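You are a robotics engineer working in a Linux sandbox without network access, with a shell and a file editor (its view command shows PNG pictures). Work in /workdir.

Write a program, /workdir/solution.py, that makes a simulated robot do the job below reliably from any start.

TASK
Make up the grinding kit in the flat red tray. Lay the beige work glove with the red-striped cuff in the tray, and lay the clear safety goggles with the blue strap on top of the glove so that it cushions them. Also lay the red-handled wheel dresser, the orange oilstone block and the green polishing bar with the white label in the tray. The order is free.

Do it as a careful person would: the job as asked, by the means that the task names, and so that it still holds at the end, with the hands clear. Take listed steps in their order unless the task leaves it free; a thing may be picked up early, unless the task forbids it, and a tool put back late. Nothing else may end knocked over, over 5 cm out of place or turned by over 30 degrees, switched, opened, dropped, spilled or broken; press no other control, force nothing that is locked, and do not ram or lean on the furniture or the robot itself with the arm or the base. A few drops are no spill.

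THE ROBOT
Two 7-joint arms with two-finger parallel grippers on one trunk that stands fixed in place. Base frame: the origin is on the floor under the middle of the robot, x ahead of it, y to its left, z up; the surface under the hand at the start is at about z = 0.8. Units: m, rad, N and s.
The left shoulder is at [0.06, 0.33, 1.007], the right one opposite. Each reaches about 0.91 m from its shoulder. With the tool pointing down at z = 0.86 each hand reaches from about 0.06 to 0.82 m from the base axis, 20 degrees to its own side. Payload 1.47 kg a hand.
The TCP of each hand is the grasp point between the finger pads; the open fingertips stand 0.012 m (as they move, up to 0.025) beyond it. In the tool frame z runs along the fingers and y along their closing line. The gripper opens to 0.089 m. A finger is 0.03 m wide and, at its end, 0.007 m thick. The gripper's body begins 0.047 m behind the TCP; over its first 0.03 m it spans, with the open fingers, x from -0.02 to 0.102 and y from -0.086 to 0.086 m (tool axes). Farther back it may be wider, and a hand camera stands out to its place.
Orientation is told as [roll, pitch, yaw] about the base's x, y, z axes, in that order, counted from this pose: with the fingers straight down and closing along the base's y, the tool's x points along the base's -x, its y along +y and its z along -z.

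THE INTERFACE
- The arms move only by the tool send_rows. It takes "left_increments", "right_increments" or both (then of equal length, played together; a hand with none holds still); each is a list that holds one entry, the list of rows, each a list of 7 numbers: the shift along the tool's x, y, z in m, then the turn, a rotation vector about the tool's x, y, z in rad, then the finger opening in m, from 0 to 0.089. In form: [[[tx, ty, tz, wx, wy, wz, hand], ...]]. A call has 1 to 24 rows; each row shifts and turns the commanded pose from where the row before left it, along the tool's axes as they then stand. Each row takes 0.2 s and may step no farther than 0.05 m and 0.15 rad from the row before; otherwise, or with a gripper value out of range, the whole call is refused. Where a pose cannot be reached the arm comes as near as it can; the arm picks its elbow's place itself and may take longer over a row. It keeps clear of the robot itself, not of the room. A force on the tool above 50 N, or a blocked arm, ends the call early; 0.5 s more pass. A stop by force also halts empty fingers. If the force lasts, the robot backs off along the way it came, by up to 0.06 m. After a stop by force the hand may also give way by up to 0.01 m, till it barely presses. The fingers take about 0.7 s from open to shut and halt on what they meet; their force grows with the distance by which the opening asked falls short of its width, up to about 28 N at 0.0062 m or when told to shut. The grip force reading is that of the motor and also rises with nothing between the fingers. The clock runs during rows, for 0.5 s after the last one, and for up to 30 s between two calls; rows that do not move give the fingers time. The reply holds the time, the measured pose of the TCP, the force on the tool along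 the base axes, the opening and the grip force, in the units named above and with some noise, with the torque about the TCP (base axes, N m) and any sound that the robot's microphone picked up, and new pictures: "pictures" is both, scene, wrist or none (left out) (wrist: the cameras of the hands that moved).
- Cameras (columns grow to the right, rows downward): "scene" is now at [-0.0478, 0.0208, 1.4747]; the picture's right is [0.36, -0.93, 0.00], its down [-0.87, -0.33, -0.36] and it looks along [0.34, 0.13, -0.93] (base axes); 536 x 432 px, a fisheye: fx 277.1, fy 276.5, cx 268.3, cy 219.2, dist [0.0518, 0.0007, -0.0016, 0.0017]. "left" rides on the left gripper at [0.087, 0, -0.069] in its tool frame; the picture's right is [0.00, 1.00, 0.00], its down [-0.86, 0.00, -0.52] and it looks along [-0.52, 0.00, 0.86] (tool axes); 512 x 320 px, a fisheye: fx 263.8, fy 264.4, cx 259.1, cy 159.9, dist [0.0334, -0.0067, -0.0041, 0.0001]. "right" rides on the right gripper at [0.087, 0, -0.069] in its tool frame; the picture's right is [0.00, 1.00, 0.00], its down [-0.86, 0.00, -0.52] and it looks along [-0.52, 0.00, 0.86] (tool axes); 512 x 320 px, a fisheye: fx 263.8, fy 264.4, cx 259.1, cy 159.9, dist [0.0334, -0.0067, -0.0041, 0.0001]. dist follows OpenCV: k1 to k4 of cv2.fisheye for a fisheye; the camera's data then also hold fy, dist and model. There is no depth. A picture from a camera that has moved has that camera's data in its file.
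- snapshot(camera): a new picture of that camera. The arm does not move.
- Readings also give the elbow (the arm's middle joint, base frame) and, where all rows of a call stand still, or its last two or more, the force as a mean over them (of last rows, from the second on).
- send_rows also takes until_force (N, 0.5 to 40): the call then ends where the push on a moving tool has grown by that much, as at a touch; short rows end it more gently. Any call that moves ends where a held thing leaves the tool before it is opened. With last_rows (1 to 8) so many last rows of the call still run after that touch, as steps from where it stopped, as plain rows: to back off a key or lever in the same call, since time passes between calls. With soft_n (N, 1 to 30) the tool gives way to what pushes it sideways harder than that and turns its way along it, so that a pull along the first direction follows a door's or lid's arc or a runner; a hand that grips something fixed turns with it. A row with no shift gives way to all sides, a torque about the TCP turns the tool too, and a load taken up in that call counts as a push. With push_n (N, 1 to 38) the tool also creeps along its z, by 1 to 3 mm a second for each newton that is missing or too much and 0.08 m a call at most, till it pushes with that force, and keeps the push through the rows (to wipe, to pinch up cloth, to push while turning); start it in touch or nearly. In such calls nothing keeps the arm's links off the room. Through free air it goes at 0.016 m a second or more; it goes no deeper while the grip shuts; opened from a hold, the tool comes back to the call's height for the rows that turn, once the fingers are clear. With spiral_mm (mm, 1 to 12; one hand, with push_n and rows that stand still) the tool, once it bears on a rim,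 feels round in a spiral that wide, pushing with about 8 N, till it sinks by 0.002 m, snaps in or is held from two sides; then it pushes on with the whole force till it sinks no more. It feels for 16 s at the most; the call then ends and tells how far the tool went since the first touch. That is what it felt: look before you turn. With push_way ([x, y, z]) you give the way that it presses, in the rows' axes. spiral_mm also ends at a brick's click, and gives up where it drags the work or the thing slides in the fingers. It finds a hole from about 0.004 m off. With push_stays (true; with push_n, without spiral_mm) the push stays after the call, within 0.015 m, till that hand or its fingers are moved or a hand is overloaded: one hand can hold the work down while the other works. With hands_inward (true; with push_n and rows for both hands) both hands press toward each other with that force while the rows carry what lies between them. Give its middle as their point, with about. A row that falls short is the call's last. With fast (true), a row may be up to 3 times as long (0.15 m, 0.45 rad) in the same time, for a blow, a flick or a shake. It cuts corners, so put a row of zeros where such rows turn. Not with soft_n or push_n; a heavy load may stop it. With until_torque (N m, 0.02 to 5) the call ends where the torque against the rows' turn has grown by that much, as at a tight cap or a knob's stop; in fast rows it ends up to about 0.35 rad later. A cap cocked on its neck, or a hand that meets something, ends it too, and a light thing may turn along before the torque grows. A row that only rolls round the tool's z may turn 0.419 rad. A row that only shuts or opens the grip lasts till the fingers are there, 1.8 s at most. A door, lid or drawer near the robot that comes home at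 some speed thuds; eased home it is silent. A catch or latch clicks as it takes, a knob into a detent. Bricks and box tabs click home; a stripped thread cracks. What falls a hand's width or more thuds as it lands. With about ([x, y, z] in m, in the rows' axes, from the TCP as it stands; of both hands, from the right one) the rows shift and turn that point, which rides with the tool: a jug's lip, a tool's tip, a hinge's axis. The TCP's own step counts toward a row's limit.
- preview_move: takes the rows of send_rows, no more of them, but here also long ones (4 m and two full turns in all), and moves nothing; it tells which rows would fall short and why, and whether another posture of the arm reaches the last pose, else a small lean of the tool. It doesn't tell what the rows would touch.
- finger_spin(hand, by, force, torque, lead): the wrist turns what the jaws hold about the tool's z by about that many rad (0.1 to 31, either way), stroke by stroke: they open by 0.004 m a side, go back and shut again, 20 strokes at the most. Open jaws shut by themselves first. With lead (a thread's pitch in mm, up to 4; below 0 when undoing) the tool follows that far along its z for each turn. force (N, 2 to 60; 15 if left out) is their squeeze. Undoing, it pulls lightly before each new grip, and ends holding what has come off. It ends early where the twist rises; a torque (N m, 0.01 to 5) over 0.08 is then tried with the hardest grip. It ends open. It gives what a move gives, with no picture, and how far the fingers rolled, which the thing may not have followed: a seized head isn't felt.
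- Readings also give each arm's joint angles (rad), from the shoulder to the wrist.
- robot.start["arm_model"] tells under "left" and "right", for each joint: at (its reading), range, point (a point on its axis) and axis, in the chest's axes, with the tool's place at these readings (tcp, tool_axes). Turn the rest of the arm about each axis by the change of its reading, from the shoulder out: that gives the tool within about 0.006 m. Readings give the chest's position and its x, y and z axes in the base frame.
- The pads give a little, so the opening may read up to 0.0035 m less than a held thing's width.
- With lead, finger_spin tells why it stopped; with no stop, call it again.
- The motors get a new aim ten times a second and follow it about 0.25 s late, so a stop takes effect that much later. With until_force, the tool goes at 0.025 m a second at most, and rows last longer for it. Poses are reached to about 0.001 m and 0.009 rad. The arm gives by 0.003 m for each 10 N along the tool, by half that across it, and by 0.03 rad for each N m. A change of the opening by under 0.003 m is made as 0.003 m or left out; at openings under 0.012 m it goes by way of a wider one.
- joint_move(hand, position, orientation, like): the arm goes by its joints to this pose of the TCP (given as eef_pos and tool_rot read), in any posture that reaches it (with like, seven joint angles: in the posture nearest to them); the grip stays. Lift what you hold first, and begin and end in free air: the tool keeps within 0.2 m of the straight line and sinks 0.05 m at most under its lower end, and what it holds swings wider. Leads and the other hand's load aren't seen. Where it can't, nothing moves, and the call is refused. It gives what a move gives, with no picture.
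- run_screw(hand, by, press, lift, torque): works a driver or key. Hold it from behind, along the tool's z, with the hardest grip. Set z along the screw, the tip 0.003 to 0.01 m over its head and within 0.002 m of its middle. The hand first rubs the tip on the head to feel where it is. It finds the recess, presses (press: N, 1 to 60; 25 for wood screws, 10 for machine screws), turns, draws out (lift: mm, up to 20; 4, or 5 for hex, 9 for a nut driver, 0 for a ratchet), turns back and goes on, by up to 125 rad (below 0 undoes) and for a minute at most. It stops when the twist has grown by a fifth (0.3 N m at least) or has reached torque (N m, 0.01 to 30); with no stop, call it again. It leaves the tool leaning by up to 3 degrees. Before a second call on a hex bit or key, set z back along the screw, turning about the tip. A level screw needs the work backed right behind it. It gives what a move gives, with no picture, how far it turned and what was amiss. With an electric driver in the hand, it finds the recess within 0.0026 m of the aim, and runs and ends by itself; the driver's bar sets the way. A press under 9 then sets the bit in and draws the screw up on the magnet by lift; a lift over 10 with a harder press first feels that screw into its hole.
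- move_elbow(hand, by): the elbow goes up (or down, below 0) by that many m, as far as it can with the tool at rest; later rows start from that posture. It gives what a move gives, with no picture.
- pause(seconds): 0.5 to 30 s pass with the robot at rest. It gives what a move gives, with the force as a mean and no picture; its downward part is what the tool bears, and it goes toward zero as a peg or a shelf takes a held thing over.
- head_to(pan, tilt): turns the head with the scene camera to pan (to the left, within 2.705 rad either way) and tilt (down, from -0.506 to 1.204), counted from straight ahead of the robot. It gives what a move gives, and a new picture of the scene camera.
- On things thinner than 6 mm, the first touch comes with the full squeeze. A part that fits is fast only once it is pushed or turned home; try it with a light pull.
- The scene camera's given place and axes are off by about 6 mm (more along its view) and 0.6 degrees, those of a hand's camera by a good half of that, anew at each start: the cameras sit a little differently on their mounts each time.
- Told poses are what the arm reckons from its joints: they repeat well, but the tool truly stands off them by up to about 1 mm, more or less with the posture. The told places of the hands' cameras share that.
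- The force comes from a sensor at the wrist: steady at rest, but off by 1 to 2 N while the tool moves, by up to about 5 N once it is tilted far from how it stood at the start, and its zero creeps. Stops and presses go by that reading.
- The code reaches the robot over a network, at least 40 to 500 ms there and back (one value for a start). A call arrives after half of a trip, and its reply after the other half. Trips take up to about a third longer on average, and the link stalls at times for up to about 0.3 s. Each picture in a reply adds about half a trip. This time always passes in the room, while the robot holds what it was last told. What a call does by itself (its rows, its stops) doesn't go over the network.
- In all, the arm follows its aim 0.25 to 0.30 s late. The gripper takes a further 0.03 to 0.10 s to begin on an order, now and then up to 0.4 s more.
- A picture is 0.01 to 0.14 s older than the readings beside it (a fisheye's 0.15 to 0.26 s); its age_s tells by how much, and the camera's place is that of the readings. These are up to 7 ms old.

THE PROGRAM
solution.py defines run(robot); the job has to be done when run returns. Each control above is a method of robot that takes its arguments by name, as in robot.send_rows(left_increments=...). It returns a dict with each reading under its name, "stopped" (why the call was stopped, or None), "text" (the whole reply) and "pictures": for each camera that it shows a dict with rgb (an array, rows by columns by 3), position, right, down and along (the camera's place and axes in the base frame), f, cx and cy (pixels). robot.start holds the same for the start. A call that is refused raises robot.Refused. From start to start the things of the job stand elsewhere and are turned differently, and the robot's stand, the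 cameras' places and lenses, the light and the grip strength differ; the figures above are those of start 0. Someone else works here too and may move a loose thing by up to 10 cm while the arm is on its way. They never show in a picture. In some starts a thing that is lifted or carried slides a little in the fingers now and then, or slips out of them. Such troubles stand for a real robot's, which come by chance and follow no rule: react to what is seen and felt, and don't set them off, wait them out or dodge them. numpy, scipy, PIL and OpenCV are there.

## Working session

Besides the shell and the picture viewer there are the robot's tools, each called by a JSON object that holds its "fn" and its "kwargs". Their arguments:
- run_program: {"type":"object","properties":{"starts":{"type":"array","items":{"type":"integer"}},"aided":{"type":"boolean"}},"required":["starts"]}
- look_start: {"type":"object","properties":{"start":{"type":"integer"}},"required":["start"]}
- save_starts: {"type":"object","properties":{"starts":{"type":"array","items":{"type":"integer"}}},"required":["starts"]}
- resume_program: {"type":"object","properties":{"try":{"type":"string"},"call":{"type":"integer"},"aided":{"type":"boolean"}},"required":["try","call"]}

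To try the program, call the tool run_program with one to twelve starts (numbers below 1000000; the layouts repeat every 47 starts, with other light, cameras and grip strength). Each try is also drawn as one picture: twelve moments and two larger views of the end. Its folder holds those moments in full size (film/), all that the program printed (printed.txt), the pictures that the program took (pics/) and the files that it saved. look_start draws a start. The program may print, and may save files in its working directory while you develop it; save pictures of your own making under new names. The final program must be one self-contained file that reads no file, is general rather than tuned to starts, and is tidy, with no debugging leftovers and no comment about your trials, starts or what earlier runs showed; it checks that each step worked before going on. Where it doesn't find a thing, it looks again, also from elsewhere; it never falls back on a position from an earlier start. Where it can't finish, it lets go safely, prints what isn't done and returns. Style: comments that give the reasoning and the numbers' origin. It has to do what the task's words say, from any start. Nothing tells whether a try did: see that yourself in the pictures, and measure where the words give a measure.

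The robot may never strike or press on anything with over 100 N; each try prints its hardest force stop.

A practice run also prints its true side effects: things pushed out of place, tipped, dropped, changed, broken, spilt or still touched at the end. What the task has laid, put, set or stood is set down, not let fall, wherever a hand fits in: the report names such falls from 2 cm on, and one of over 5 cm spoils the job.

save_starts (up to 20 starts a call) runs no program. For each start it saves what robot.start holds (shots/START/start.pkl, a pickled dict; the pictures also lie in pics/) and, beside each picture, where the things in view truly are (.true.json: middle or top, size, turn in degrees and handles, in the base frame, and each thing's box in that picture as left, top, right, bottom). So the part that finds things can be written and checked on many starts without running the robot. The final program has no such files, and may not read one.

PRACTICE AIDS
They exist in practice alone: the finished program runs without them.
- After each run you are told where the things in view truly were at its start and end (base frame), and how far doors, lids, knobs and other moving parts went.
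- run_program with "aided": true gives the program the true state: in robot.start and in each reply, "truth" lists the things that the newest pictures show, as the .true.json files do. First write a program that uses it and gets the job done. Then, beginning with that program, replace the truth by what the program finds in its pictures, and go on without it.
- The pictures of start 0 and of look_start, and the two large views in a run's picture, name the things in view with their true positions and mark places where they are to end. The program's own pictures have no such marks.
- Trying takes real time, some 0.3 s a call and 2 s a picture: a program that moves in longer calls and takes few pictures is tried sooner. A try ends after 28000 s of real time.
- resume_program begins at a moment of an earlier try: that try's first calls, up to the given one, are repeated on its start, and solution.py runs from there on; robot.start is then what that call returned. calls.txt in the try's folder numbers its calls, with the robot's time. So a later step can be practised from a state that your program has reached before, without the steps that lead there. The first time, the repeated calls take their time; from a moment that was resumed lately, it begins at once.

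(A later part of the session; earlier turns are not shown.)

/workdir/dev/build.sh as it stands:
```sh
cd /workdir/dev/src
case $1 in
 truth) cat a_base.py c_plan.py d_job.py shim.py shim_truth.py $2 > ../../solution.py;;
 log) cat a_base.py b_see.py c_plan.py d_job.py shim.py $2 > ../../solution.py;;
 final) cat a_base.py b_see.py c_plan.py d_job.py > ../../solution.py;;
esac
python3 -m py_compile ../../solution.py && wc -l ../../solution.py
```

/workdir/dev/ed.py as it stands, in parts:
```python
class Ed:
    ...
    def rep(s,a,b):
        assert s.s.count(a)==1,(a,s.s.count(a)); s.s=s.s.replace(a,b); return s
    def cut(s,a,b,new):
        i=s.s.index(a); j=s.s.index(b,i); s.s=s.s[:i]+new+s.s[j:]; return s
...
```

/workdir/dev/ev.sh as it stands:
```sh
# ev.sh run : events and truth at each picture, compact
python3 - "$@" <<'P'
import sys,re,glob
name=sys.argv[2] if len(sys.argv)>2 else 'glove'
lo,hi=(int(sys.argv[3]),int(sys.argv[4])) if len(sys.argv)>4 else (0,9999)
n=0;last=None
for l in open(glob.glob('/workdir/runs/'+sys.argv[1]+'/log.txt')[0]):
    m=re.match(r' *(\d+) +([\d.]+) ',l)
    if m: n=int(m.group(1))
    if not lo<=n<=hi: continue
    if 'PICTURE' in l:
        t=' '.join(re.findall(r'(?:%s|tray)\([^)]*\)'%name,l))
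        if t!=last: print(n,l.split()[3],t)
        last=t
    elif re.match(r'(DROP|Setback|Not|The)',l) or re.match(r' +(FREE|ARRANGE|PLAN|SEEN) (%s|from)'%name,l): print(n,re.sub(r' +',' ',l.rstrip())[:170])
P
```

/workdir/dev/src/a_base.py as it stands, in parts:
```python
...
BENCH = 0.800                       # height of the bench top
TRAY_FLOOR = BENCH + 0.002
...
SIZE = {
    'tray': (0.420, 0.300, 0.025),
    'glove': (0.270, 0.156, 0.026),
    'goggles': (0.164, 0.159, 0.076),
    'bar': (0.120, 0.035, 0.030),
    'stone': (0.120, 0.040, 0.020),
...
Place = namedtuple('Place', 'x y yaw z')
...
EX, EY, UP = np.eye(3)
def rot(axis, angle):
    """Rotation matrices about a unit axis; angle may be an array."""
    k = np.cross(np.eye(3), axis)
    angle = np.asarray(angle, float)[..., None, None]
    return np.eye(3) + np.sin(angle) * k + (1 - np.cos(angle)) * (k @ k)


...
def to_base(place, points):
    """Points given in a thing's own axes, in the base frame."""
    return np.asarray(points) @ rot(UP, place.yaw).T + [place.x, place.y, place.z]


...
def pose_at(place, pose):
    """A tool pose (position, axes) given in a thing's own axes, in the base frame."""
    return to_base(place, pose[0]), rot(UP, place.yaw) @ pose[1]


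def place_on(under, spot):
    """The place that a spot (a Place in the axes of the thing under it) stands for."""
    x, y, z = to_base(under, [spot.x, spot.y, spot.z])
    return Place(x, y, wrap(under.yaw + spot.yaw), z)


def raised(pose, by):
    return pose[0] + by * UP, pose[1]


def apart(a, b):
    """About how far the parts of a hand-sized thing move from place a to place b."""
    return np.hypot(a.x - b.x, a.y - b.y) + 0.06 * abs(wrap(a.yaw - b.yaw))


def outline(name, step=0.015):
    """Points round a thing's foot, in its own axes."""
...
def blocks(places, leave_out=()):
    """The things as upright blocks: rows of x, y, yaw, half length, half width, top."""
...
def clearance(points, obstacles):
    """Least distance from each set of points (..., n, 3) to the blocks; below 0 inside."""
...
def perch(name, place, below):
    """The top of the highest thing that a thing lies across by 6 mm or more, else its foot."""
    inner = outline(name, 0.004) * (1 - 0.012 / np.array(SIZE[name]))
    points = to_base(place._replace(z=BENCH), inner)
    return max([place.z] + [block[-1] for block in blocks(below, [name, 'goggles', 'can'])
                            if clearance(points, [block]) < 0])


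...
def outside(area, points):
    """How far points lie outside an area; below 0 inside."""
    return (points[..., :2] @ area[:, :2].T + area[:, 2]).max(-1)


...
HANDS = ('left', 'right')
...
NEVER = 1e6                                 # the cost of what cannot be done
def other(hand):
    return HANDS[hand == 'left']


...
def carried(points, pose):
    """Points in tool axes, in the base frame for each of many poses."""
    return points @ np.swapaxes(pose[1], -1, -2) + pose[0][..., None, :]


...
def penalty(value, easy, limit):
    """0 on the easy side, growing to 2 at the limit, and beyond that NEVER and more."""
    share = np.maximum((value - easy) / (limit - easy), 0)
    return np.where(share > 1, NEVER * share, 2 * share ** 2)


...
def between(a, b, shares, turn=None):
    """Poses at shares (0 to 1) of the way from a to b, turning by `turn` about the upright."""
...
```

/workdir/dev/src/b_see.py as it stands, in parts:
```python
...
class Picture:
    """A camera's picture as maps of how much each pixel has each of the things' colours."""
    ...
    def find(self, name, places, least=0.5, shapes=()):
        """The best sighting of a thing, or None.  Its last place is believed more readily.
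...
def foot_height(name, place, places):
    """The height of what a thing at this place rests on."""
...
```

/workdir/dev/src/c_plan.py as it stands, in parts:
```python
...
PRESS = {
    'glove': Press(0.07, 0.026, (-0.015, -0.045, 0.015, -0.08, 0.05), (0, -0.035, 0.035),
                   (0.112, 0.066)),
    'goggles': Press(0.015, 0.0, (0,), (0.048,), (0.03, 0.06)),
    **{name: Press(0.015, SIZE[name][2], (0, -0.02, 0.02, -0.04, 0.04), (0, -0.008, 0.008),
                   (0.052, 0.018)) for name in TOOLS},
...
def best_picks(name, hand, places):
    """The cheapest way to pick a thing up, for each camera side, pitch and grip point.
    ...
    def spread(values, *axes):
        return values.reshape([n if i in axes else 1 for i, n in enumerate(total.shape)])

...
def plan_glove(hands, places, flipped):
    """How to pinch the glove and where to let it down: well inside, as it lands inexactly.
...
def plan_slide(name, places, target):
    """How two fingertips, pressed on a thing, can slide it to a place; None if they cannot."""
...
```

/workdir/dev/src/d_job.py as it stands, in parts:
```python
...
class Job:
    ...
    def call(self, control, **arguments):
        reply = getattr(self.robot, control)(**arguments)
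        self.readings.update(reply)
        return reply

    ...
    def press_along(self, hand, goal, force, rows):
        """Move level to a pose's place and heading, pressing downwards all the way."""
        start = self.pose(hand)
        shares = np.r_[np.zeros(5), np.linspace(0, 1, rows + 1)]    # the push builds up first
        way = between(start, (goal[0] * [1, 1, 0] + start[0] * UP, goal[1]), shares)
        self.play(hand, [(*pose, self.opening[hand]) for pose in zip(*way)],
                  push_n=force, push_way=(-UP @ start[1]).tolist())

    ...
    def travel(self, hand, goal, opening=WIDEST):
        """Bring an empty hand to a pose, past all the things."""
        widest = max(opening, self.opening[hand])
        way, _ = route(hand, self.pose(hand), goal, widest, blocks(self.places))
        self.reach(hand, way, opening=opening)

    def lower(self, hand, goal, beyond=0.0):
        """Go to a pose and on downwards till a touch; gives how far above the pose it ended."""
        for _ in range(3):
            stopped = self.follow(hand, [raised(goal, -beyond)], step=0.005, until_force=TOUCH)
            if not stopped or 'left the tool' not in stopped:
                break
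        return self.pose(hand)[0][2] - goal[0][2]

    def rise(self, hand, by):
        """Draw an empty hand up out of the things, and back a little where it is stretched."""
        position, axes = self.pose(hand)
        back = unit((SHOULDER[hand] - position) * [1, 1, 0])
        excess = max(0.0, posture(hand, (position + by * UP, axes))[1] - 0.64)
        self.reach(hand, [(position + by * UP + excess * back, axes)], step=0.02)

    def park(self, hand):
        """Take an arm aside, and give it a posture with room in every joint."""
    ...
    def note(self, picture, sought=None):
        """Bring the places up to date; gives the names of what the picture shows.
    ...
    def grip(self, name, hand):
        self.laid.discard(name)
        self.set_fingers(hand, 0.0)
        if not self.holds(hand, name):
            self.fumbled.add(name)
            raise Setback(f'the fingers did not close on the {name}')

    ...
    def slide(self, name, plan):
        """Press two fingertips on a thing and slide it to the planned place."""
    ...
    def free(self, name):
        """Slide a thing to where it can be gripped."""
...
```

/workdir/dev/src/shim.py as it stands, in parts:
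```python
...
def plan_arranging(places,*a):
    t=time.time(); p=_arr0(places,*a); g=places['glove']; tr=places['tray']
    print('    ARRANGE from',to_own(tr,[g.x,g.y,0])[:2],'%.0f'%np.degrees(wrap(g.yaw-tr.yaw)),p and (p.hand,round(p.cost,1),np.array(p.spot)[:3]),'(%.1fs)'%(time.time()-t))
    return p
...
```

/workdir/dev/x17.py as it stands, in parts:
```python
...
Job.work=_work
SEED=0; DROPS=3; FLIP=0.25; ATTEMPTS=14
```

View /workdir/dev/v/a.png

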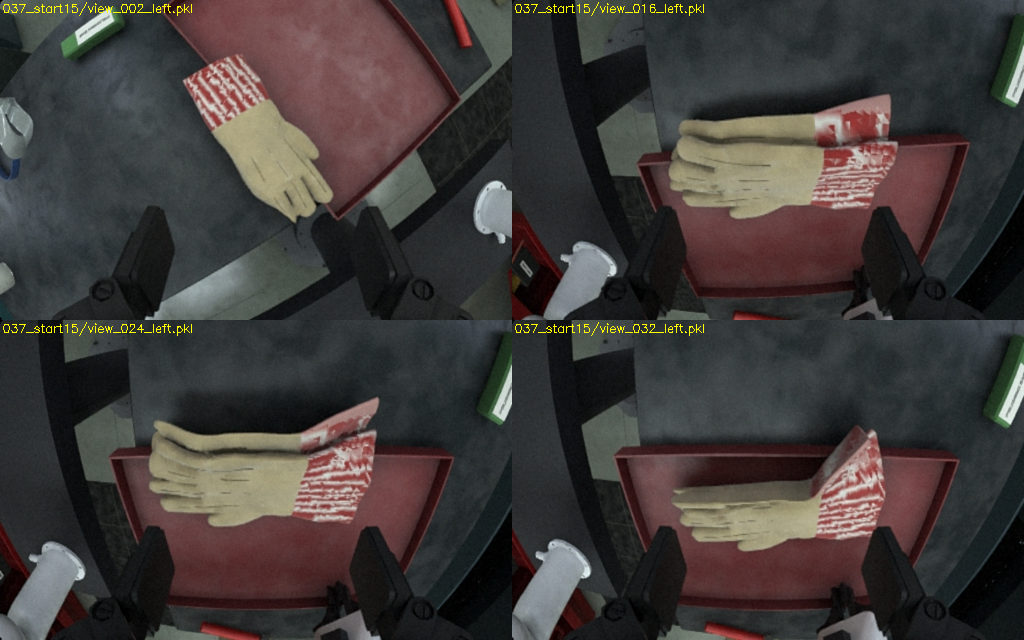

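```bash
cd /workdir; for s in 18 3; do grep -n "FREE glove" runs/032_start$s/log.txt | sed -n '1,4p' | cut -c1-170; done; ls runs/032_start18/view_1[0-4]*; grep -c . dev/t19.py; head -30 dev/t19.py; head -20 dev/ed.py
```

```text
73:    FREE glove [ 0.386  0.405 -2.245  0.832] ('left', np.float64(3.4), array([ 0.48 ,  0.33 , -2.245,  0.8  ]), array([-0.015,  0.   ,  0.045])) (6.1s)
119:    FREE glove [ 0.373  0.399 -2.712  0.8  ] ('left', np.float64(3.8), array([ 0.483,  0.297, -2.712,  0.8  ]), array([-0.015,  0.   ,  0.045])) (4.1s)
155:    FREE glove [ 0.508  0.175 -2.906  0.832] ('left', np.float64(12.8), array([ 0.555,  0.252, -2.906,  0.8  ]), array([-0.015,  0.   ,  0.045])) (4.8s)
167:    FREE glove [ 0.544  0.263 -2.694  0.832] ('left', np.float64(5.1), array([ 0.574,  0.264, -3.044,  0.8  ]), array([-0.015,  0.   ,  0.045])) (2.9s)
109:    FREE glove [0.422 0.114 2.734 0.832] ('left', np.float64(9.6), array([0.381, 0.158, 3.084, 0.8  ]), array([-0.015,  0.   ,  0.045])) (3.7s)
121:    FREE glove [0.378 0.169 3.023 0.832] ('left', np.float64(5.7), array([0.406, 0.177, 3.023, 0.8  ]), array([-0.015,  0.   ,  0.045])) (2.9s)
135:    FREE glove [0.397 0.185 3.116 0.832] ('left', np.float64(3.5), array([0.375, 0.165, 3.116, 0.8  ]), array([-0.015,  0.   ,  0.045])) (4.4s)
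147:    FREE glove [0.383 0.173 3.085 0.832] ('left', np.float64(4.9), array([0.41 , 0.16 , 3.085, 0.8  ]), array([-0.015,  0.   ,  0.045])) (3.0s)
runs/032_start18/view_111_left.pkl
runs/032_start18/view_114_left.pkl
runs/032_start18/view_117_left.pkl
runs/032_start18/view_124_left.pkl
runs/032_start18/view_127_left.pkl
runs/032_start18/view_134_left.pkl
runs/032_start18/view_137_left.pkl
runs/032_start18/view_144_left.pkl
runs/032_start18/view_147_left.pkl
16
import sys,time,json,pickle,glob
src=''.join(open('/workdir/dev/src/%s.py'%n).read() for n in ('a_base','b_see','c_plan','d_job')); exec(src)
np.set_printoptions(precision=3,suppress=True,linewidth=200)
NM={'red tray':'tray','work gloves':'glove','safety goggles':'goggles','polishing bar':'bar','oilstone':'stone','wheel dresser':'dresser','spindle oil aerosol can':'can'}
def layout(s):
    T={}
    for c in ('left','right','scene'):
        T.update({NM[t['name']]:t for t in json.load(open('/workdir/shots/%d/pics/000_%s.true.json'%(s,c)))['things'] if t['name'] in NM})
    return {k:Place(*T[k]['centre'][:2],np.radians(T[k]['yaw']),BENCH) for k in SIZE if k in T}
if __name__=='__main__':
  for s in range(20):
    P=layout(s)
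    if 'goggles' not in P or 'can' not in P: print(s,list(P)); continue
    Q={k:P[k] for k in ('tray','goggles','can') if k in P}
    pk=[p for h in HANDS for p in best_picks('goggles',h,Q)]
    print(s,np.array(P['goggles'])[:3],'can own',to_own(P['goggles'],[*P['can'][:2],BENCH])[:2],len(pk),'%.1f'%min([p.cost for p in pk],default=-1))
class Ed:
    def __init__(s,n): s.p=f'/workdir/dev/src/{n}.py'; s.s=open(s.p).read()
    def rep(s,a,b):
        assert s.s.count(a)==1,(a,s.s.count(a)); s.s=s.s.replace(a,b); return s
    def cut(s,a,b,new):
        i=s.s.index(a); j=s.s.index(b,i); s.s=s.s[:i]+new+s.s[j:]; return s
    def __enter__(s): return s
    def __exit__(s,t,*a):
        if t is None: open(s.p,'w').write(s.s)
```

```bash
cd /workdir/dev; python3 - <<'E'
from ed import Ed
with Ed('c_plan') as e:
    e.cut("def plan_freeing(","def plan_arranging(",'''def plan_flattening(places, area, flipped):
    """The stroke that flattens a humped glove, or None if it has no room to spread.

    It falls on its -v side, which stays bent under it.  Stroking the ridge 60 mm towards
    +v brings that side out again, while the glove itself goes half as far at the most.
    """
    here = places['glove']._replace(z=foot_height('glove', places['glove'], places))
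    half, whole = (place_on(here, Place(0, -way if flipped else way, 0, 0)) for way in (0.03, 0.06))
    swept = np.vstack([to_base(place, outline('glove', 0.005)) for place in (here, half)])
    if clearance(swept, blocks(places, ['glove'])) < 0 or outside(area, np.array(half)) > 0.02:
        return None
    return plan_slide('glove', {**places, 'glove': here}, whole)


def plan_freeing(name, places, area, flipped, dragged):
    """A slide that takes a thing off or away from what keeps the fingers from gripping it.

    dragged: how far such slides have taken the tray along.  It is not to go on that way.
    """
    here, others = places[name], blocks(places, [name])
    humped = name == 'glove' and here.z > TRAY_FLOOR + 0.005
    flattening = humped and plan_flattening(places, area, flipped)
    if flattening:
        return flattening
    # Directions (in sixteenths of a turn from +u), lengths and turns.  Towing only goes to +v.
    choices = {'glove': (range(16), np.arange(0.03, 0.2, 0.03), np.arange(-3, 4) * 0.35),
               'goggles': (range(2, 7), (0.07, 0.1), (0,))}
    sides, ways, turns = np.array(list(itertools.product(
        *choices.get(name, (range(16), np.arange(0.015, 0.1, 0.015), (0, -0.4, 0.4)))))).T
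    angles = here.yaw + sides * np.pi / 8
    moves = np.c_[ways * np.cos(angles), ways * np.sin(angles), turns]
    stages = [here[:3] + share * moves for share in (0, 0.25, 0.5, 0.75, 1)]
    poses = [(stage * [1, 1, 0] + BENCH * UP, rot(UP, stage[:, 2])) for stage in stages]
    points = outline(name, 0.005)
    shapes = np.array([carried(points, pose) for pose in poses])
    if humped:      # it is to end with room to be flattened
        points = np.vstack([points, points + 0.03 * (-EY if flipped else EY)])
    # On its way it is not to meet what it does not touch already.
    untouched = [block for block in others if clearance(shapes[0, 0], [block]) > 0.006]
    costs = (3 * penalty(clearance(carried(points, poses[-1]), others), 0.04, 0.003)
             + NEVER * (clearance(shapes, untouched).min(0) < 0.002)
             + penalty(outside(area, stages[-1]), -0.04, 0.0)
             + 20 * ways + 2 * abs(turns))
    if clearance(shapes[0, 0], blocks({'tray': places['tray']})) < 0.006:
        costs += NEVER * (moves[:, :2] @ dragged > 0)
    plans = []
    for i in np.argsort(costs)[:40]:
        target = Place(*stages[-1][i], BENCH)
        target = target._replace(z=foot_height(name, target, {'tray': places['tray']}))
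        plan = plan_slide(name, places, target) if costs[i] < NEVER and len(plans) < 6 else None
        if plan:
            layout = {**places, name: target}
            grips = [plan_glove(HANDS, layout, flipped)] if name == 'glove' else [
                pick for hand in HANDS for pick in best_picks(name, hand, layout)]
            after = min([grip.cost for grip in grips if grip], default=20)
            plans.append(plan._replace(cost=plan.cost + costs[i] + after))
    return min(plans, key=lambda plan: plan.cost, default=None)


''')
with Ed('d_job') as e:
    e.rep("ATTEMPTS = 8        # for each thing","ATTEMPTS = 12       # for each thing; getting a fallen glove flat again can take five")
    e.rep("        self.laid = set() ","        self.dragged = np.zeros(2)      # how far slides have taken the tray along\n        self.laid = set() ")
    e.rep('''    def survey(self):
        for hand in HANDS:
            self.park(hand)
        self.call('head_to', pan=0.2, tilt=0.85)    # this takes in the whole bench
        self.call('pause', seconds=0.5)
        self.note(Picture(self.call('snapshot', camera='scene')['pictures']['scene']))
''','''    def overview(self):
        self.call('pause', seconds=0.5)
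        return Picture(self.call('snapshot', camera='scene')['pictures']['scene'])

    def survey(self):
        for hand in HANDS:
            self.park(hand)
        self.call('head_to', pan=0.2, tilt=0.85)    # this takes in the whole bench
        self.note(self.overview())
''')
    e.cut("    def slide(self, name, plan):","    def free(self, name):",'''    def slide(self, name, plan):
        """Press two fingertips on a thing and slide it to the planned place.

        One that lies across the rim may hook on it, and the tray slides at 2 N.  So the
        head then watches the tray after every 35 mm, and the slide ends if it comes along.
        """
        hand, place = plan.hand, self.places[name]
        start, end = pose_at(place, plan.pick), pose_at(plan.spot, plan.pick)
        clear = SIZE[name][2] - PRESS[name].top + 0.045
        self.park(other(hand))
        self.travel(hand, raised(start, clear), plan.opening)
        self.lower(hand, start, beyond=place.z - BENCH + 0.005)
        astride = perch(name, place._replace(z=0), {'tray': self.places['tray']}) > 0
        before = astride and self.overview().find('tray', self.places, 0.3)
        way = apart(place, plan.spot)
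        count = int(way / 0.035) + 1 if before else 1
        self.places[name] = plan.spot
        for goal in zip(*between(start, end, np.arange(1, count + 1) / count)):
            # 6 N is several times a thing's weight, so that the pads take it along.
            self.press_along(hand, goal, 6, int(np.clip(way / count / 0.006, 4, 19)))
            after = before and self.overview().find('tray', {'tray': before.place}, 0.3)
            if after and apart(before.place, after.place) > 0.015:
                self.dragged += np.subtract(after.place, before.place)[:2]
                break
        self.rise(hand, clear)

''')
    e.rep("plan_freeing(name, self.places, self.area, self.flipped)","plan_freeing(name, self.places, self.area, self.flipped, self.dragged)")
E
sed -i 's/^SEED=0; DROPS=3; FLIP=0.25; ATTEMPTS=14/SEED=0; DROPS=3; FLIP=0.25; ATTEMPTS=20/' x17.py; bash build.sh log ../x17.py
```

```text
1670 ../../solution.py
```

{"fn": "run_program", "kwargs": {"starts": [15,18,3,0,4,7,9,11,12,14,16,19], "aided": true}}

```text
start 15: the program ran to its end; ended at 395 s after 172 calls; force stops 0; side effects: none; picture: runs/038_start15/film.png
truly, at the start (base frame, m): work gloves middle [0.55, 0.436, 0.813], turned -73.0 degrees; tray top [0.547, -0.123, 0.802], turned 5.0 degrees; safety goggles middle [0.791, 0.447, 0.837], turned 18.0 degrees; wheel dresser middle [0.488, -0.411, 0.812], turned -20.0 degrees; oilstone middle [0.833, -0.387, 0.81], turned 28.0 degrees; polishing bar middle [0.801, 0.165, 0.815], turned 80.0 degrees; red tray middle [0.547, -0.123, 0.812], turned 5.0 degrees
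truly, at the end (base frame, m): work gloves middle [0.488, -0.09, 0.816], turned -176.0 degrees; tray top [0.548, -0.126, 0.802], turned 6.0 degrees; safety goggles middle [0.791, 0.447, 0.837], turned 18.0 degrees; wheel dresser middle [0.488, -0.411, 0.812], turned -20.0 degrees; oilstone middle [0.833, -0.387, 0.81], turned 28.0 degrees; polishing bar middle [0.801, 0.165, 0.815], turned 80.0 degrees; red tray middle [0.548, -0.126, 0.812], turned 6.0 degrees
DROP [0.44 0.06 0.98] ([0.493, 0.11], -156.0, 6, 0.864)
DROP [0.38 0.13 0.89] ([0.48, 0.147], 174.0, 45, 0.92)
DROP [ 0.41 -0.02  0.98] ([0.472, -0.034], 155.0, 14, 0.861)
Glove: True True 7

start 18: the program ran to its end; ended at 892 s after 443 calls; force stops 0; side effects: work gloves on the floor; picture: runs/038_start18/film.png
truly, at the start (base frame, m): work gloves middle [0.467, 0.35, 0.813], turned -100.0 degrees; tray top [0.652, -0.008, 0.802], turned -170.0 degrees; safety goggles middle [0.598, 0.642, 0.837], turned -106.0 degrees; wheel dresser middle [0.436, -0.377, 0.812], turned 159.0 degrees; oilstone middle [0.669, -0.343, 0.81], turned 135.0 degrees; polishing bar middle [0.682, 0.454, 0.815], turned -138.0 degrees; red tray middle [0.652, -0.008, 0.812], turned -170.0 degrees; spindle oil aerosol can middle [0.65, 0.801, 0.92], turned 60.0 degrees
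truly, at the end (base frame, m): work gloves middle [-0.166, 0.463, 0.013], turned -76.0 degrees; tray top [0.652, -0.008, 0.802], turned -170.0 degrees; safety goggles middle [0.598, 0.642, 0.837], turned -106.0 degrees; wheel dresser middle [0.436, -0.377, 0.812], turned 159.0 degrees; oilstone middle [0.669, -0.343, 0.81], turned 135.0 degrees; polishing bar middle [0.682, 0.454, 0.815], turned -138.0 degrees
FLIP [0.34 0.29 0.89] ([0.372, 0.397], -127.0, 11, 0.888)
DROP [0.31 0.31 0.95] ([-0.166, 0.463], -76.0, 180, 0.027)
Setback: cannot find the glove
Setback: cannot find the glove
Setback: cannot find the glove
Setback: cannot find the glove
Setback: cannot find the glove
Setback: cannot find the glove
Setback: cannot find the glove
Setback: cannot find the glove
Setback: cannot find the glove
Setback: cannot find the glove
Setback: cannot find the glove
Setback: cannot find the glove
Setback: cannot find the glove
Setback: cannot find the glove
Setback: cannot find the glove
Setback: cannot find the glove
Setback: cannot find the glove
Setback: cannot find the glove
Glove: False False 20
Not done: glove, bar, stone, dresser, goggles

start 3: the program ran to its end; ended at 455 s after 188 calls; force stops 0; side effects: none; picture: runs/038_start3/film.png
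truly, at the start (base frame, m): work gloves middle [0.417, 0.233, 0.813], turned 174.0 degrees; tray top [0.568, -0.107, 0.802], turned -1.0 degrees; safety goggles middle [0.477, 0.438, 0.837], turned 23.0 degrees; wheel dresser middle [0.362, -0.338, 0.812], turned -168.0 degrees; oilstone middle [0.814, -0.398, 0.81], turned 107.0 degrees; polishing bar middle [0.721, 0.214, 0.815], turned 168.0 degrees; red tray middle [0.568, -0.107, 0.812], turned -1.0 degrees
truly, at the end (base frame, m): work gloves middle [0.512, -0.069, 0.816], turned 178.0 degrees; tray top [0.569, -0.11, 0.802], turned -1.0 degrees; safety goggles middle [0.477, 0.438, 0.837], turned 23.0 degrees; wheel dresser middle [0.362, -0.338, 0.812], turned -168.0 degrees; oilstone middle [0.814, -0.398, 0.81], turned 107.0 degrees; polishing bar middle [0.721, 0.214, 0.815], turned 168.0 degrees; red tray middle [0.569, -0.11, 0.812], turned -1.0 degrees
DROP [0.35 0.16 0.98] ([0.416, 0.153], 178.0, 0, 0.826)
DROP [0.33 0.17 0.94] ([0.412, 0.135], 176.0, 0, 0.826)
DROP [0.32 0.15 0.93] ([0.414, 0.13], 172.0, 0, 0.826)
Setback: the glove slipped out of the fingers
Glove: True True 8

start 0: the program ran to its end; ended at 536 s after 262 calls; force stops 0; side effects: none; picture: runs/038_start0/film.png
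truly, at the start (base frame, m): work gloves middle [0.363, 0.539, 0.813], turned -88.0 degrees; tray top [0.49, 0.048, 0.802], turned 150.0 degrees; safety goggles middle [0.667, 0.585, 0.837], turned -85.0 degrees; wheel dresser middle [0.37, -0.283, 0.812], turned -146.0 degrees; oilstone middle [0.736, -0.239, 0.81], turned 0.0 degrees; polishing bar middle [0.616, 0.376, 0.815], turned -163.0 degrees; red tray middle [0.49, 0.048, 0.812], turned 150.0 degrees; spindle oil aerosol can middle [0.6, 0.83, 0.92], turned 60.0 degrees
truly, at the end (base frame, m): work gloves middle [0.472, 0.118, 0.816], turned -31.0 degrees; tray top [0.49, 0.047, 0.802], turned 150.0 degrees; safety goggles middle [0.667, 0.585, 0.837], turned -85.0 degrees; wheel dresser middle [0.37, -0.283, 0.812], turned -146.0 degrees; oilstone middle [0.736, -0.239, 0.81], turned 0.0 degrees; polishing bar middle [0.616, 0.376, 0.815], turned -163.0 degrees; red tray middle [0.49, 0.047, 0.812], turned 150.0 degrees
DROP [0.46 0.22 0.98] ([0.4, 0.288], -66.0, 7, 0.877)
DROP [0.46 0.23 0.98] ([0.395, 0.297], -69.0, 8, 0.873)
DROP [0.48 0.2  0.98] ([0.425, 0.259], -71.0, 6, 0.874)
Glove: True True 9

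start 4: the program ran to its end; ended at 486 s after 199 calls; force stops 0; side effects: none; picture: runs/038_start4/film.png
truly, at the start (base frame, m): work gloves middle [0.46, 0.264, 0.813], turned 18.0 degrees; tray top [0.541, -0.133, 0.802], turned -76.0 degrees; safety goggles middle [0.771, 0.514, 0.837], turned 81.0 degrees; wheel dresser middle [0.434, -0.471, 0.812], turned -4.0 degrees; oilstone middle [0.841, -0.443, 0.81], turned -103.0 degrees; polishing bar middle [0.766, 0.297, 0.815], turned -61.0 degrees; red tray middle [0.541, -0.133, 0.812], turned -76.0 degrees
truly, at the end (base frame, m): work gloves middle [0.484, -0.094, 0.816], turned 103.0 degrees; tray top [0.541, -0.133, 0.802], turned -76.0 degrees; safety goggles middle [0.771, 0.514, 0.837], turned 81.0 degrees; wheel dresser middle [0.434, -0.471, 0.812], turned -4.0 degrees; oilstone middle [0.841, -0.443, 0.81], turned -103.0 degrees; polishing bar middle [0.766, 0.297, 0.815], turned -61.0 degrees; red tray middle [0.541, -0.133, 0.812], turned -76.0 degrees
Setback: the glove slipped out of the fingers
FLIP [0.59 0.16 0.88] ([0.483, 0.174], -19.0, 24, 0.887)
DROP [0.57 0.15 0.96] ([0.499, 0.206], -30.0, 0, 0.826)
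Setback: the glove slipped out of the fingers
DROP [ 0.53 -0.02  0.98] ([0.566, -0.091], 109.0, 0, 0.829)
Glove: True True 10

start 7: the program ran to its end; ended at 1077 s after 444 calls; force stops 0; side effects: none; picture: runs/038_start7/film.png
truly, at the start (base frame, m): work gloves middle [0.513, 0.222, 0.813], turned -16.0 degrees; tray top [0.622, -0.083, 0.802], turned -176.0 degrees; safety goggles middle [0.711, 0.463, 0.837], turned -42.0 degrees; wheel dresser middle [0.644, -0.412, 0.812], turned 27.0 degrees; oilstone middle [0.805, -0.403, 0.81], turned -117.0 degrees; polishing bar middle [0.878, 0.152, 0.815], turned -132.0 degrees; red tray middle [0.622, -0.083, 0.812], turned -176.0 degrees
truly, at the end (base frame, m): work gloves middle [0.658, -0.056, 0.816], turned -175.0 degrees; tray top [0.622, -0.102, 0.802], turned -173.0 degrees; safety goggles middle [0.711, 0.463, 0.837], turned -42.0 degrees; wheel dresser middle [0.644, -0.412, 0.812], turned 27.0 degrees; oilstone middle [0.805, -0.403, 0.81], turned -117.0 degrees; polishing bar middle [0.878, 0.152, 0.815], turned -132.0 degrees; red tray middle [0.622, -0.102, 0.812], turned -173.0 degrees
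FLIP [0.56 0.09 0.88] ([0.455, 0.127], -36.0, 72, 0.894)
Setback: cannot find the glove
Setback: cannot make out the glove from close by
DROP [ 0.47 -0.02  0.98] ([0.55, -0.038], -177.0, 0, 0.829)
DROP [ 0.51 -0.09  0.98] ([0.572, -0.096], 173.0, 0, 0.829)
Setback: the glove slipped out of the fingers
Glove: True True 15

start 9: the program ran to its end; ended at 299 s after 128 calls; force stops 0; side effects: none; picture: runs/038_start9/film.png
truly, at the start (base frame, m): work gloves middle [0.531, 0.381, 0.813], turned 3.0 degrees; tray top [0.766, -0.077, 0.802], turned 9.0 degrees; safety goggles middle [0.777, 0.593, 0.837], turned -179.0 degrees; wheel dresser middle [0.461, -0.331, 0.812], turned 157.0 degrees; oilstone middle [0.766, -0.355, 0.81], turned -47.0 degrees; polishing bar middle [0.744, 0.265, 0.815], turned -98.0 degrees; red tray middle [0.766, -0.077, 0.812], turned 9.0 degrees
truly, at the end (base frame, m): work gloves middle [0.801, -0.037, 0.816], turned -176.0 degrees; tray top [0.766, -0.077, 0.802], turned 9.0 degrees; safety goggles middle [0.777, 0.593, 0.837], turned -179.0 degrees; wheel dresser middle [0.461, -0.331, 0.812], turned 157.0 degrees; oilstone middle [0.766, -0.355, 0.81], turned -47.0 degrees; polishing bar middle [0.744, 0.265, 0.815], turned -98.0 degrees; red tray middle [0.766, -0.077, 0.812], turned 9.0 degrees
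FLIP [0.62 0.28 0.88] ([0.506, 0.275], -13.0, 2, 0.885)
DROP [0.61 0.25 0.93] ([0.537, 0.303], -23.0, 0, 0.826)
DROP [0.63 0.25 0.92] ([0.537, 0.31], -38.0, 0, 0.826)
Glove: True True 5

start 11: the program ran to its end; ended at 693 s after 289 calls; force stops 0; side effects: none; picture: runs/038_start11/film.png
truly, at the start (base frame, m): work gloves middle [0.436, 0.367, 0.813], turned -104.0 degrees; tray top [0.742, -0.03, 0.802], turned 179.0 degrees; safety goggles middle [0.672, 0.591, 0.837], turned 69.0 degrees; wheel dresser middle [0.452, -0.169, 0.812], turned 113.0 degrees; oilstone middle [0.625, -0.337, 0.81], turned -1.0 degrees; polishing bar middle [0.642, 0.237, 0.815], turned 41.0 degrees; red tray middle [0.742, -0.03, 0.812], turned 179.0 degrees
truly, at the end (base frame, m): work gloves middle [0.784, 0.008, 0.816], turned 175.0 degrees; tray top [0.742, -0.03, 0.802], turned 179.0 degrees; safety goggles middle [0.672, 0.591, 0.837], turned 69.0 degrees; wheel dresser middle [0.452, -0.169, 0.812], turned 113.0 degrees; oilstone middle [0.625, -0.337, 0.81], turned -1.0 degrees; polishing bar middle [0.634, 0.202, 0.815], turned 22.0 degrees; red tray middle [0.742, -0.03, 0.812], turned 179.0 degrees
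DROP [0.5  0.16 0.98] ([0.59, 0.226], -161.0, 6, 0.867)
DROP [0.62 0.04 0.98] ([0.685, 0.013], -170.0, 0, 0.829)
DROP [0.59 0.01 0.98] ([0.674, -0.014], 178.0, 0, 0.829)
Setback: the glove slipped out of the fingers
Glove: True True 18

start 12: the program ran to its end; ended at 447 s after 213 calls; force stops 0; side effects: none; picture: runs/038_start12/film.png
truly, at the start (base frame, m): work gloves middle [0.525, 0.254, 0.813], turned -172.0 degrees; tray top [0.621, -0.088, 0.802], turned 171.0 degrees; safety goggles middle [0.629, 0.574, 0.837], turned 174.0 degrees; wheel dresser middle [0.472, -0.368, 0.812], turned -7.0 degrees; oilstone middle [0.664, -0.41, 0.81], turned -43.0 degrees; polishing bar middle [0.817, 0.239, 0.815], turned -131.0 degrees; red tray middle [0.621, -0.088, 0.812], turned 171.0 degrees
truly, at the end (base frame, m): work gloves middle [0.665, -0.063, 0.816], turned 169.0 degrees; tray top [0.621, -0.089, 0.802], turned 171.0 degrees; safety goggles middle [0.629, 0.574, 0.837], turned 174.0 degrees; wheel dresser middle [0.472, -0.368, 0.812], turned -7.0 degrees; oilstone middle [0.664, -0.41, 0.81], turned -43.0 degrees; polishing bar middle [0.817, 0.239, 0.815], turned -131.0 degrees; red tray middle [0.621, -0.089, 0.812], turned 171.0 degrees
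DROP [0.45 0.11 0.98] ([0.517, 0.12], 176.0, 5, 0.87)
DROP [0.43 0.2  0.89] ([0.544, 0.18], 163.0, 27, 0.888)
DROP [0.47 0.06 0.98] ([0.545, 0.038], 133.0, 8, 0.876)
Glove: True True 11

start 14: the program ran to its end; ended at 858 s after 428 calls; force stops 0; side effects: work gloves was dropped, not set down; picture: runs/038_start14/film.png
truly, at the start (base frame, m): work gloves middle [0.469, 0.253, 0.813], turned 90.0 degrees; tray top [0.665, -0.109, 0.802], turned 15.0 degrees; safety goggles middle [0.76, 0.349, 0.837], turned -179.0 degrees; wheel dresser middle [0.488, -0.395, 0.812], turned -18.0 degrees; oilstone middle [0.849, -0.398, 0.81], turned -156.0 degrees; polishing bar middle [0.631, 0.277, 0.815], turned 86.0 degrees; red tray middle [0.665, -0.109, 0.812], turned 15.0 degrees
truly, at the end (base frame, m): work gloves middle [0.431, 0.26, 0.785], turned 27.0 degrees; tray top [0.665, -0.109, 0.802], turned 15.0 degrees; safety goggles middle [0.76, 0.349, 0.837], turned -179.0 degrees; wheel dresser middle [0.488, -0.395, 0.812], turned -18.0 degrees; oilstone middle [0.849, -0.398, 0.81], turned -156.0 degrees; polishing bar middle [0.631, 0.277, 0.815], turned 86.0 degrees
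DROP [0.48 0.34 0.93] ([0.442, 0.255], 67.0, 0, 0.826)
DROP [0.49 0.34 0.95] ([0.431, 0.26], 27.0, 5, 0.839)
Setback: cannot make out the glove from close by
Setback: cannot make out the glove from close by
Setback: cannot make out the glove from close by
Setback: cannot make out the glove from close by
Setback: cannot make out the glove from close by
Setback: cannot make out the glove from close by
Setback: cannot make out the glove from close by
Setback: cannot make out the glove from close by
Setback: cannot make out the glove from close by
Setback: cannot make out the glove from close by
Setback: cannot make out the glove from close by
Setback: cannot make out the glove from close by
Setback: cannot make out the glove from close by
Setback: cannot make out the glove from close by
Setback: cannot make out the glove from close by
Setback: cannot make out the glove from close by
Setback: cannot make out the glove from close by
Setback: cannot make out the glove from close by
Glove: False False 20
Not done: glove, bar, stone, dresser, goggles

start 16: the program ran to its end; ended at 499 s after 237 calls; force stops 0; side effects: none; picture: runs/038_start16/film.png
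truly, at the start (base frame, m): work gloves middle [0.431, 0.305, 0.813], turned 88.0 degrees; tray top [0.658, -0.057, 0.802], turned 174.0 degrees; safety goggles middle [0.786, 0.561, 0.837], turned 8.0 degrees; wheel dresser middle [0.506, -0.394, 0.812], turned 4.0 degrees; oilstone middle [0.632, -0.263, 0.81], turned 179.0 degrees; polishing bar middle [0.703, 0.288, 0.815], turned -27.0 degrees; red tray middle [0.658, -0.057, 0.812], turned 174.0 degrees
truly, at the end (base frame, m): work gloves middle [0.716, -0.036, 0.816], turned 174.0 degrees; tray top [0.672, -0.072, 0.802], turned 175.0 degrees; safety goggles middle [0.786, 0.561, 0.837], turned 8.0 degrees; wheel dresser middle [0.506, -0.394, 0.812], turned 4.0 degrees; oilstone middle [0.632, -0.263, 0.81], turned 179.0 degrees; polishing bar middle [0.703, 0.288, 0.815], turned -27.0 degrees; red tray middle [0.672, -0.072, 0.812], turned 175.0 degrees
DROP [0.49 0.15 0.98] ([0.553, 0.1], 117.0, 0, 0.855)
DROP [0.55 0.01 0.97] ([0.605, -0.034], 134.0, 0, 0.829)
DROP [ 0.53 -0.01  0.98] ([0.608, -0.027], 159.0, 12, 0.873)
Glove: True True 10

start 19: the program ran to its end; ended at 280 s after 124 calls; force stops 0; side effects: none; picture: runs/038_start19/film.png
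truly, at the start (base frame, m): work gloves middle [0.421, 0.365, 0.813], turned 161.0 degrees; tray top [0.528, -0.1, 0.802], turned -88.0 degrees; safety goggles middle [0.714, 0.462, 0.837], turned 57.0 degrees; wheel dresser middle [0.339, -0.343, 0.812], turned -91.0 degrees; oilstone middle [0.74, -0.412, 0.81], turned 171.0 degrees; polishing bar middle [0.742, 0.224, 0.815], turned -41.0 degrees; red tray middle [0.528, -0.1, 0.812], turned -88.0 degrees
truly, at the end (base frame, m): work gloves middle [0.467, -0.05, 0.816], turned 92.0 degrees; tray top [0.525, -0.101, 0.802], turned -87.0 degrees; safety goggles middle [0.714, 0.462, 0.837], turned 57.0 degrees; wheel dresser middle [0.339, -0.343, 0.812], turned -91.0 degrees; oilstone middle [0.74, -0.412, 0.81], turned 171.0 degrees; polishing bar middle [0.742, 0.224, 0.815], turned -41.0 degrees; red tray middle [0.525, -0.101, 0.812], turned -87.0 degrees
FLIP [0.35 0.44 0.88] ([0.431, 0.391], 125.0, 42, 0.91)
DROP [0.4  0.41 0.98] ([0.431, 0.331], 111.0, 0, 0.826)
DROP [0.52 0.07 0.99] ([0.52, -0.032], 102.0, 0, 0.829)
Glove: True True 4
```

```bash
cd /workdir; python3 dev/t25.py '038_*' | cut -c1-130 | grep -E "start(11|7/|12|16|18)"; echo; bash dev/ev.sh 038_start14 glove 26 75 | cut -c1-170; echo; bash dev/ev.sh 038_start18 glove 26 80 | cut -c1-170
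```

```text
start11 z0.832 c35 move u -83 v -35 t  20 at [ 50 -35] tip [71, 45] | t4 70 -> t36 94 real u-55 v-7 t17 
start11 z0.832 c31 move u -27 v -12 t  20 at [-80 -35] tip [70, 45] | t36 94 -> t34 61 real u-3 v-13 t3 
start11 z0.800 c25 move u -27 v  12 t   0 at [-80   0] tip [74, 66] | t34 61 -> t28 62 real u-11 v2 t-1 
start11 z0.800 c25 move u -27 v  12 t   0 at [-45 -35] tip [52, 45] | t28 62 -> t39 65 real u-5 v5 t-3 
start11 z0.800 c25 move u -27 v  12 t   0 at [-77   1] tip [73, 59] | t39 65 -> t32 62 real u-1 v-2 t0 
start11 z0.800 c25 move u -28 v  12 t   0 at [-77   1] tip [67, 57] | t32 62 -> t29 61 real u-3 v-1 t0 
start11 z0.800 c26 move u -27 v  11 t   0 at [-77   1] tip [66, 56] | t29 61 -> t30 61 real u-1 v1 t0 
start11 z0.800 c26 move u -28 v  12 t   0 at [-77   1] tip [65, 56] | t30 61 -> t30 61 real u-0 v0 t0 
start11 z0.800 c26 move u -21 v  21 t   0 at [-77   1] tip [66, 57] | t30 61 -> t31 61 real u-1 v-0 t-1 
start11 z0.800 c26 move u -21 v  22 t   0 at [-77   1] tip [66, 57] | t31 61 -> t32 60 real u-1 v1 t0 
start11 z0.800 c25 move u -21 v  21 t   0 at [-77   1] tip [65, 56] | t32 60 -> t33 60 real u-2 v0 t-1 
start11 z0.800 c12 move u  30 v   1 t -20 at [-45   0] tip [76, 70] | t33 60 -> t31 59 real u30 v-11 t-14 
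start11 z0.832 c1 move u  -1 v  60 t   0 at [-10  -5] tip [87, 75] | t6 67 -> t0 29 real u6 v27 t-6 
start12 z0.832 c6 move u  -0 v-120 t   0 at [-15 -35] tip [81, 79, 68, 46] | t5 70 -> t2 65 real u-2 v-0 t2 
start12 z0.832 c2 move u  -0 v -60 t   0 at [-15   0] tip [62, 46] | t21 48 -> t20 47 real u-0 v0 t0 
start12 z0.832 c2 move u   0 v -60 t   0 at [-15   0] tip [62, 62] | t20 47 -> t20 47 real u-3 v-60 t-1 
start12 z0.832 c0 move u  -0 v  60 t   0 at [-15   0] tip [63, 54] | t20 47 -> t0 26 real u3 v62 t-2 
start12 z0.832 c2 move u  23 v -55 t   0 at [-15   0] tip [66, 60] | t12 64 -> t20 63 real u13 v-64 t14 
start12 z0.832 c0 move u   1 v  61 t   0 at [-15   0] tip [73, 64] | t20 63 -> t0 26 real u13 v31 t-6 
start12 z0.832 c8 move u-110 v  46 t  40 at [-42  29] tip [58, 56, 52, 51] | t8 76 -> t15 67 real u1 v-1 t1 
start16 z0.825 c10 move u-150 v  -0 t  60 at [-75  -5] tip [60, 57, 56, 56] | t0 55 -> t17 73 real u-3 v1 t2 
start16 z0.832 c6 move u -91 v  -0 t  40 at [-40  -5] tip [60, 57, 54, 51] | t10 62 -> t13 61 real u1 v-1 t1 
start16 z0.832 c5 move u -60 v   1 t  40 at [-13  -2] tip [60, 56, 50, 49] | t13 57 -> t9 70 real u-2 v1 t0 
start16 z0.802 c4 move u -55 v -23 t  20 at [-10  -5] tip [51, 51] | t0 29 -> t0 29 real u-51 v-11 t17 
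start16 z0.832 c0 move u  -0 v  59 t   0 at [-14  -3] tip [83, 71] | t12 73 -> t0 29 real u-6 v7 t-11 
start16 z0.802 c2 move u -28 v -12 t  20 at [-14  -3] tip [49, 49] | t0 29 -> t0 29 real u-23 v-3 t14 
start7/ z0.832 c0 move u   0 v  59 t   0 at [-15   0] tip [95, 75] | t72 94 -> t41 67 real u-0 v12 t7 
start7/ z0.832 c0 move u  -0 v  59 t   0 at [-15   0] tip [63, 54] | t41 67 -> t20 65 real u-4 v48 t-1 
start7/ z0.832 c0 move u  -1 v  60 t   0 at [-15   0] tip [71, 52] | t20 65 -> t0 26 real u0 v6 t0 
start7/ z0.825 c3 move u -42 v  43 t   0 at [-15  -3] tip [50, 49, 49] | t0 29 -> t0 29 real u-0 v0 t0 
start7/ z0.832 c0 move u   0 v  59 t   0 at [-14  -3] tip [84, 63] | t6 67 -> t23 69 real u5 v15 t-5 
start7/ z0.832 c3 move u -21 v -22 t  20 at [-15  -3] tip [78, 72] | t23 69 -> t20 66 real u1 v-25 t7 
start7/ z0.832 c0 move u   0 v  60 t   0 at [-15  -3] tip [77, 60] | t20 66 -> t0 29 real u2 v16 t-1 
start7/ z0.802 c2 move u -27 v -11 t  20 at [-15  -3] tip [50, 50] | t0 29 -> t0 29 real u-20 v-10 t15 

26 left glove(0.469 0.253 90 z0.800-0.826 t0) tray(0.665 -0.109 15 z0.800-0.825 t0)
26  PLAN glove [0.48 0.241 1.588 0.8 ] left cost 5.3 open 0.089 pick [ 0.15 -0.26 2.99] hold [ 0.15 -0.44 3.19] at [0.123 0.036 0.037] spot [-0.025 0.02 2.742] target 0.6
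29  PLAN glove [0.477 0.243 1.59 0.8 ] left cost 5.3 open 0.089 pick [ 0.15 -0.26 2.99] hold [ 0.15 -0.44 3.19] at [0.123 0.036 0.037] spot [-0.025 0.02 2.742] target 0.6
39 DROP [0.48 0.34 0.93] ([0.442, 0.255], 67.0, 0, 0.826)
39 Setback: .
39  PLAN glove [0.483 0.344 0. 0.8 ] left cost 4.9 open 0.089 pick [ 0.15 -0.26 2.99] hold [ 0.15 -0.44 3.19] at [0.123 0.036 0.037] spot [-0.025 0.02 2.742] target 0.636
44 left glove(0.442 0.255 67 z0.760-0.826 t0) tray(0.665 -0.109 15 z0.800-0.825 t0)
44  SEEN glove 0.450 0.250 67 z0.800 shown 0.92 match 0.99 doubt 4 moved 170
47  PLAN glove [0.449 0.248 1.177 0.8 ] left cost 6.8 open 0.089 pick [ 0. 0.26 -0.16] hold [0. 0.44 0.04] at [0.119 0.036 0.035] spot [-0.045 0.02 2.742] target 0.617 -0
57 DROP [0.49 0.34 0.95] ([0.431, 0.26], 27.0, 5, 0.839)
57 Setback: .
57  PLAN glove [0.493 0.337 0. 0.8 ] left cost 6.0 open 0.089 pick [ 0.15 -0.26 2.99] hold [ 0.15 -0.44 3.19] at [0.123 0.036 0.037] spot [-0.025 0.02 2.742] target 0.636
61 left glove(0.431 0.260 27 z0.731-0.839 t5) tray(0.665 -0.109 15 z0.800-0.825 t0)
61  SEEN glove 0.422 0.260 28 z0.800 shown 0.87 match 0.99 doubt 5 moved 134
72  SEEN glove:flip 0.478 0.286 -153 z0.800 shown 0.73 match 0.68 doubt 6 moved -1
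75  SEEN glove:flip 0.414 0.253 48 z0.800 shown 1.00 match 0.45 doubt 6 moved 239
75 Setback: cannot make out the glove from close by
75  PLAN glove NONE [0.414 0.253 0.833 0.832]

26 left glove(0.467 0.350 -100 z0.800-0.826 t0) tray(0.652 -0.008 -170 z0.800-0.825 t0)
26  PLAN glove [ 0.465 0.353 -1.732 0.8 ] left cost 0.4 open 0.089 pick [ 0. 0.26 -0.16] hold [0. 0.44 0.04] at [0.119 0.036 0.035] spot [-0.025 0.02 3.142] target 0.625 
29  SEEN glove 0.459 0.358 -100 z0.800 shown 1.00 match 0.98 doubt 4 moved 8
29  PLAN glove [ 0.459 0.358 -1.746 0.8 ] left cost 0.4 open 0.089 pick [ 0. 0.26 -0.16] hold [0. 0.44 0.04] at [0.119 0.036 0.035] spot [-0.025 0.02 3.142] target 0.625 
40 Setback: .
42  PLAN glove [0.344 0.294 0. 0.8 ] left cost 0.7 open 0.089 pick [ 0. 0.26 -0.16] hold [0. 0.44 0.04] at [0.119 0.036 0.035] spot [-0.025 0.02 3.142] target 0.625 0.009
46 left glove(0.372 0.394 -147 z0.738-0.829 t0) tray(0.652 -0.008 -170 z0.800-0.825 t0)
46  SEEN glove 0.367 0.391 -145 z0.800 shown 1.00 match 0.73 doubt 4 moved 253
49  PLAN glove [ 0.367 0.393 -2.545 0.8 ] left cost 1.3 open 0.089 pick [ 0. 0.26 -0.16] hold [0. 0.44 0.04] at [0.119 0.036 0.035] spot [-0.025 0.02 3.142] target 0.625 
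60 DROP [0.31 0.31 0.95] ([-0.166, 0.463], -76.0, 180, 0.027)
60 Setback: .
60  PLAN glove [0.306 0.307 0. 0.8 ] left cost 0.7 open 0.089 pick [ 0. 0.26 -0.16] hold [0. 0.44 0.04] at [0.119 0.036 0.035] spot [-0.025 0.02 3.142] target 0.625 0.009
65 left glove(-0.166 0.463 -76 z0.000-0.026 t180) tray(0.652 -0.008 -170 z0.800-0.825 t0)
```

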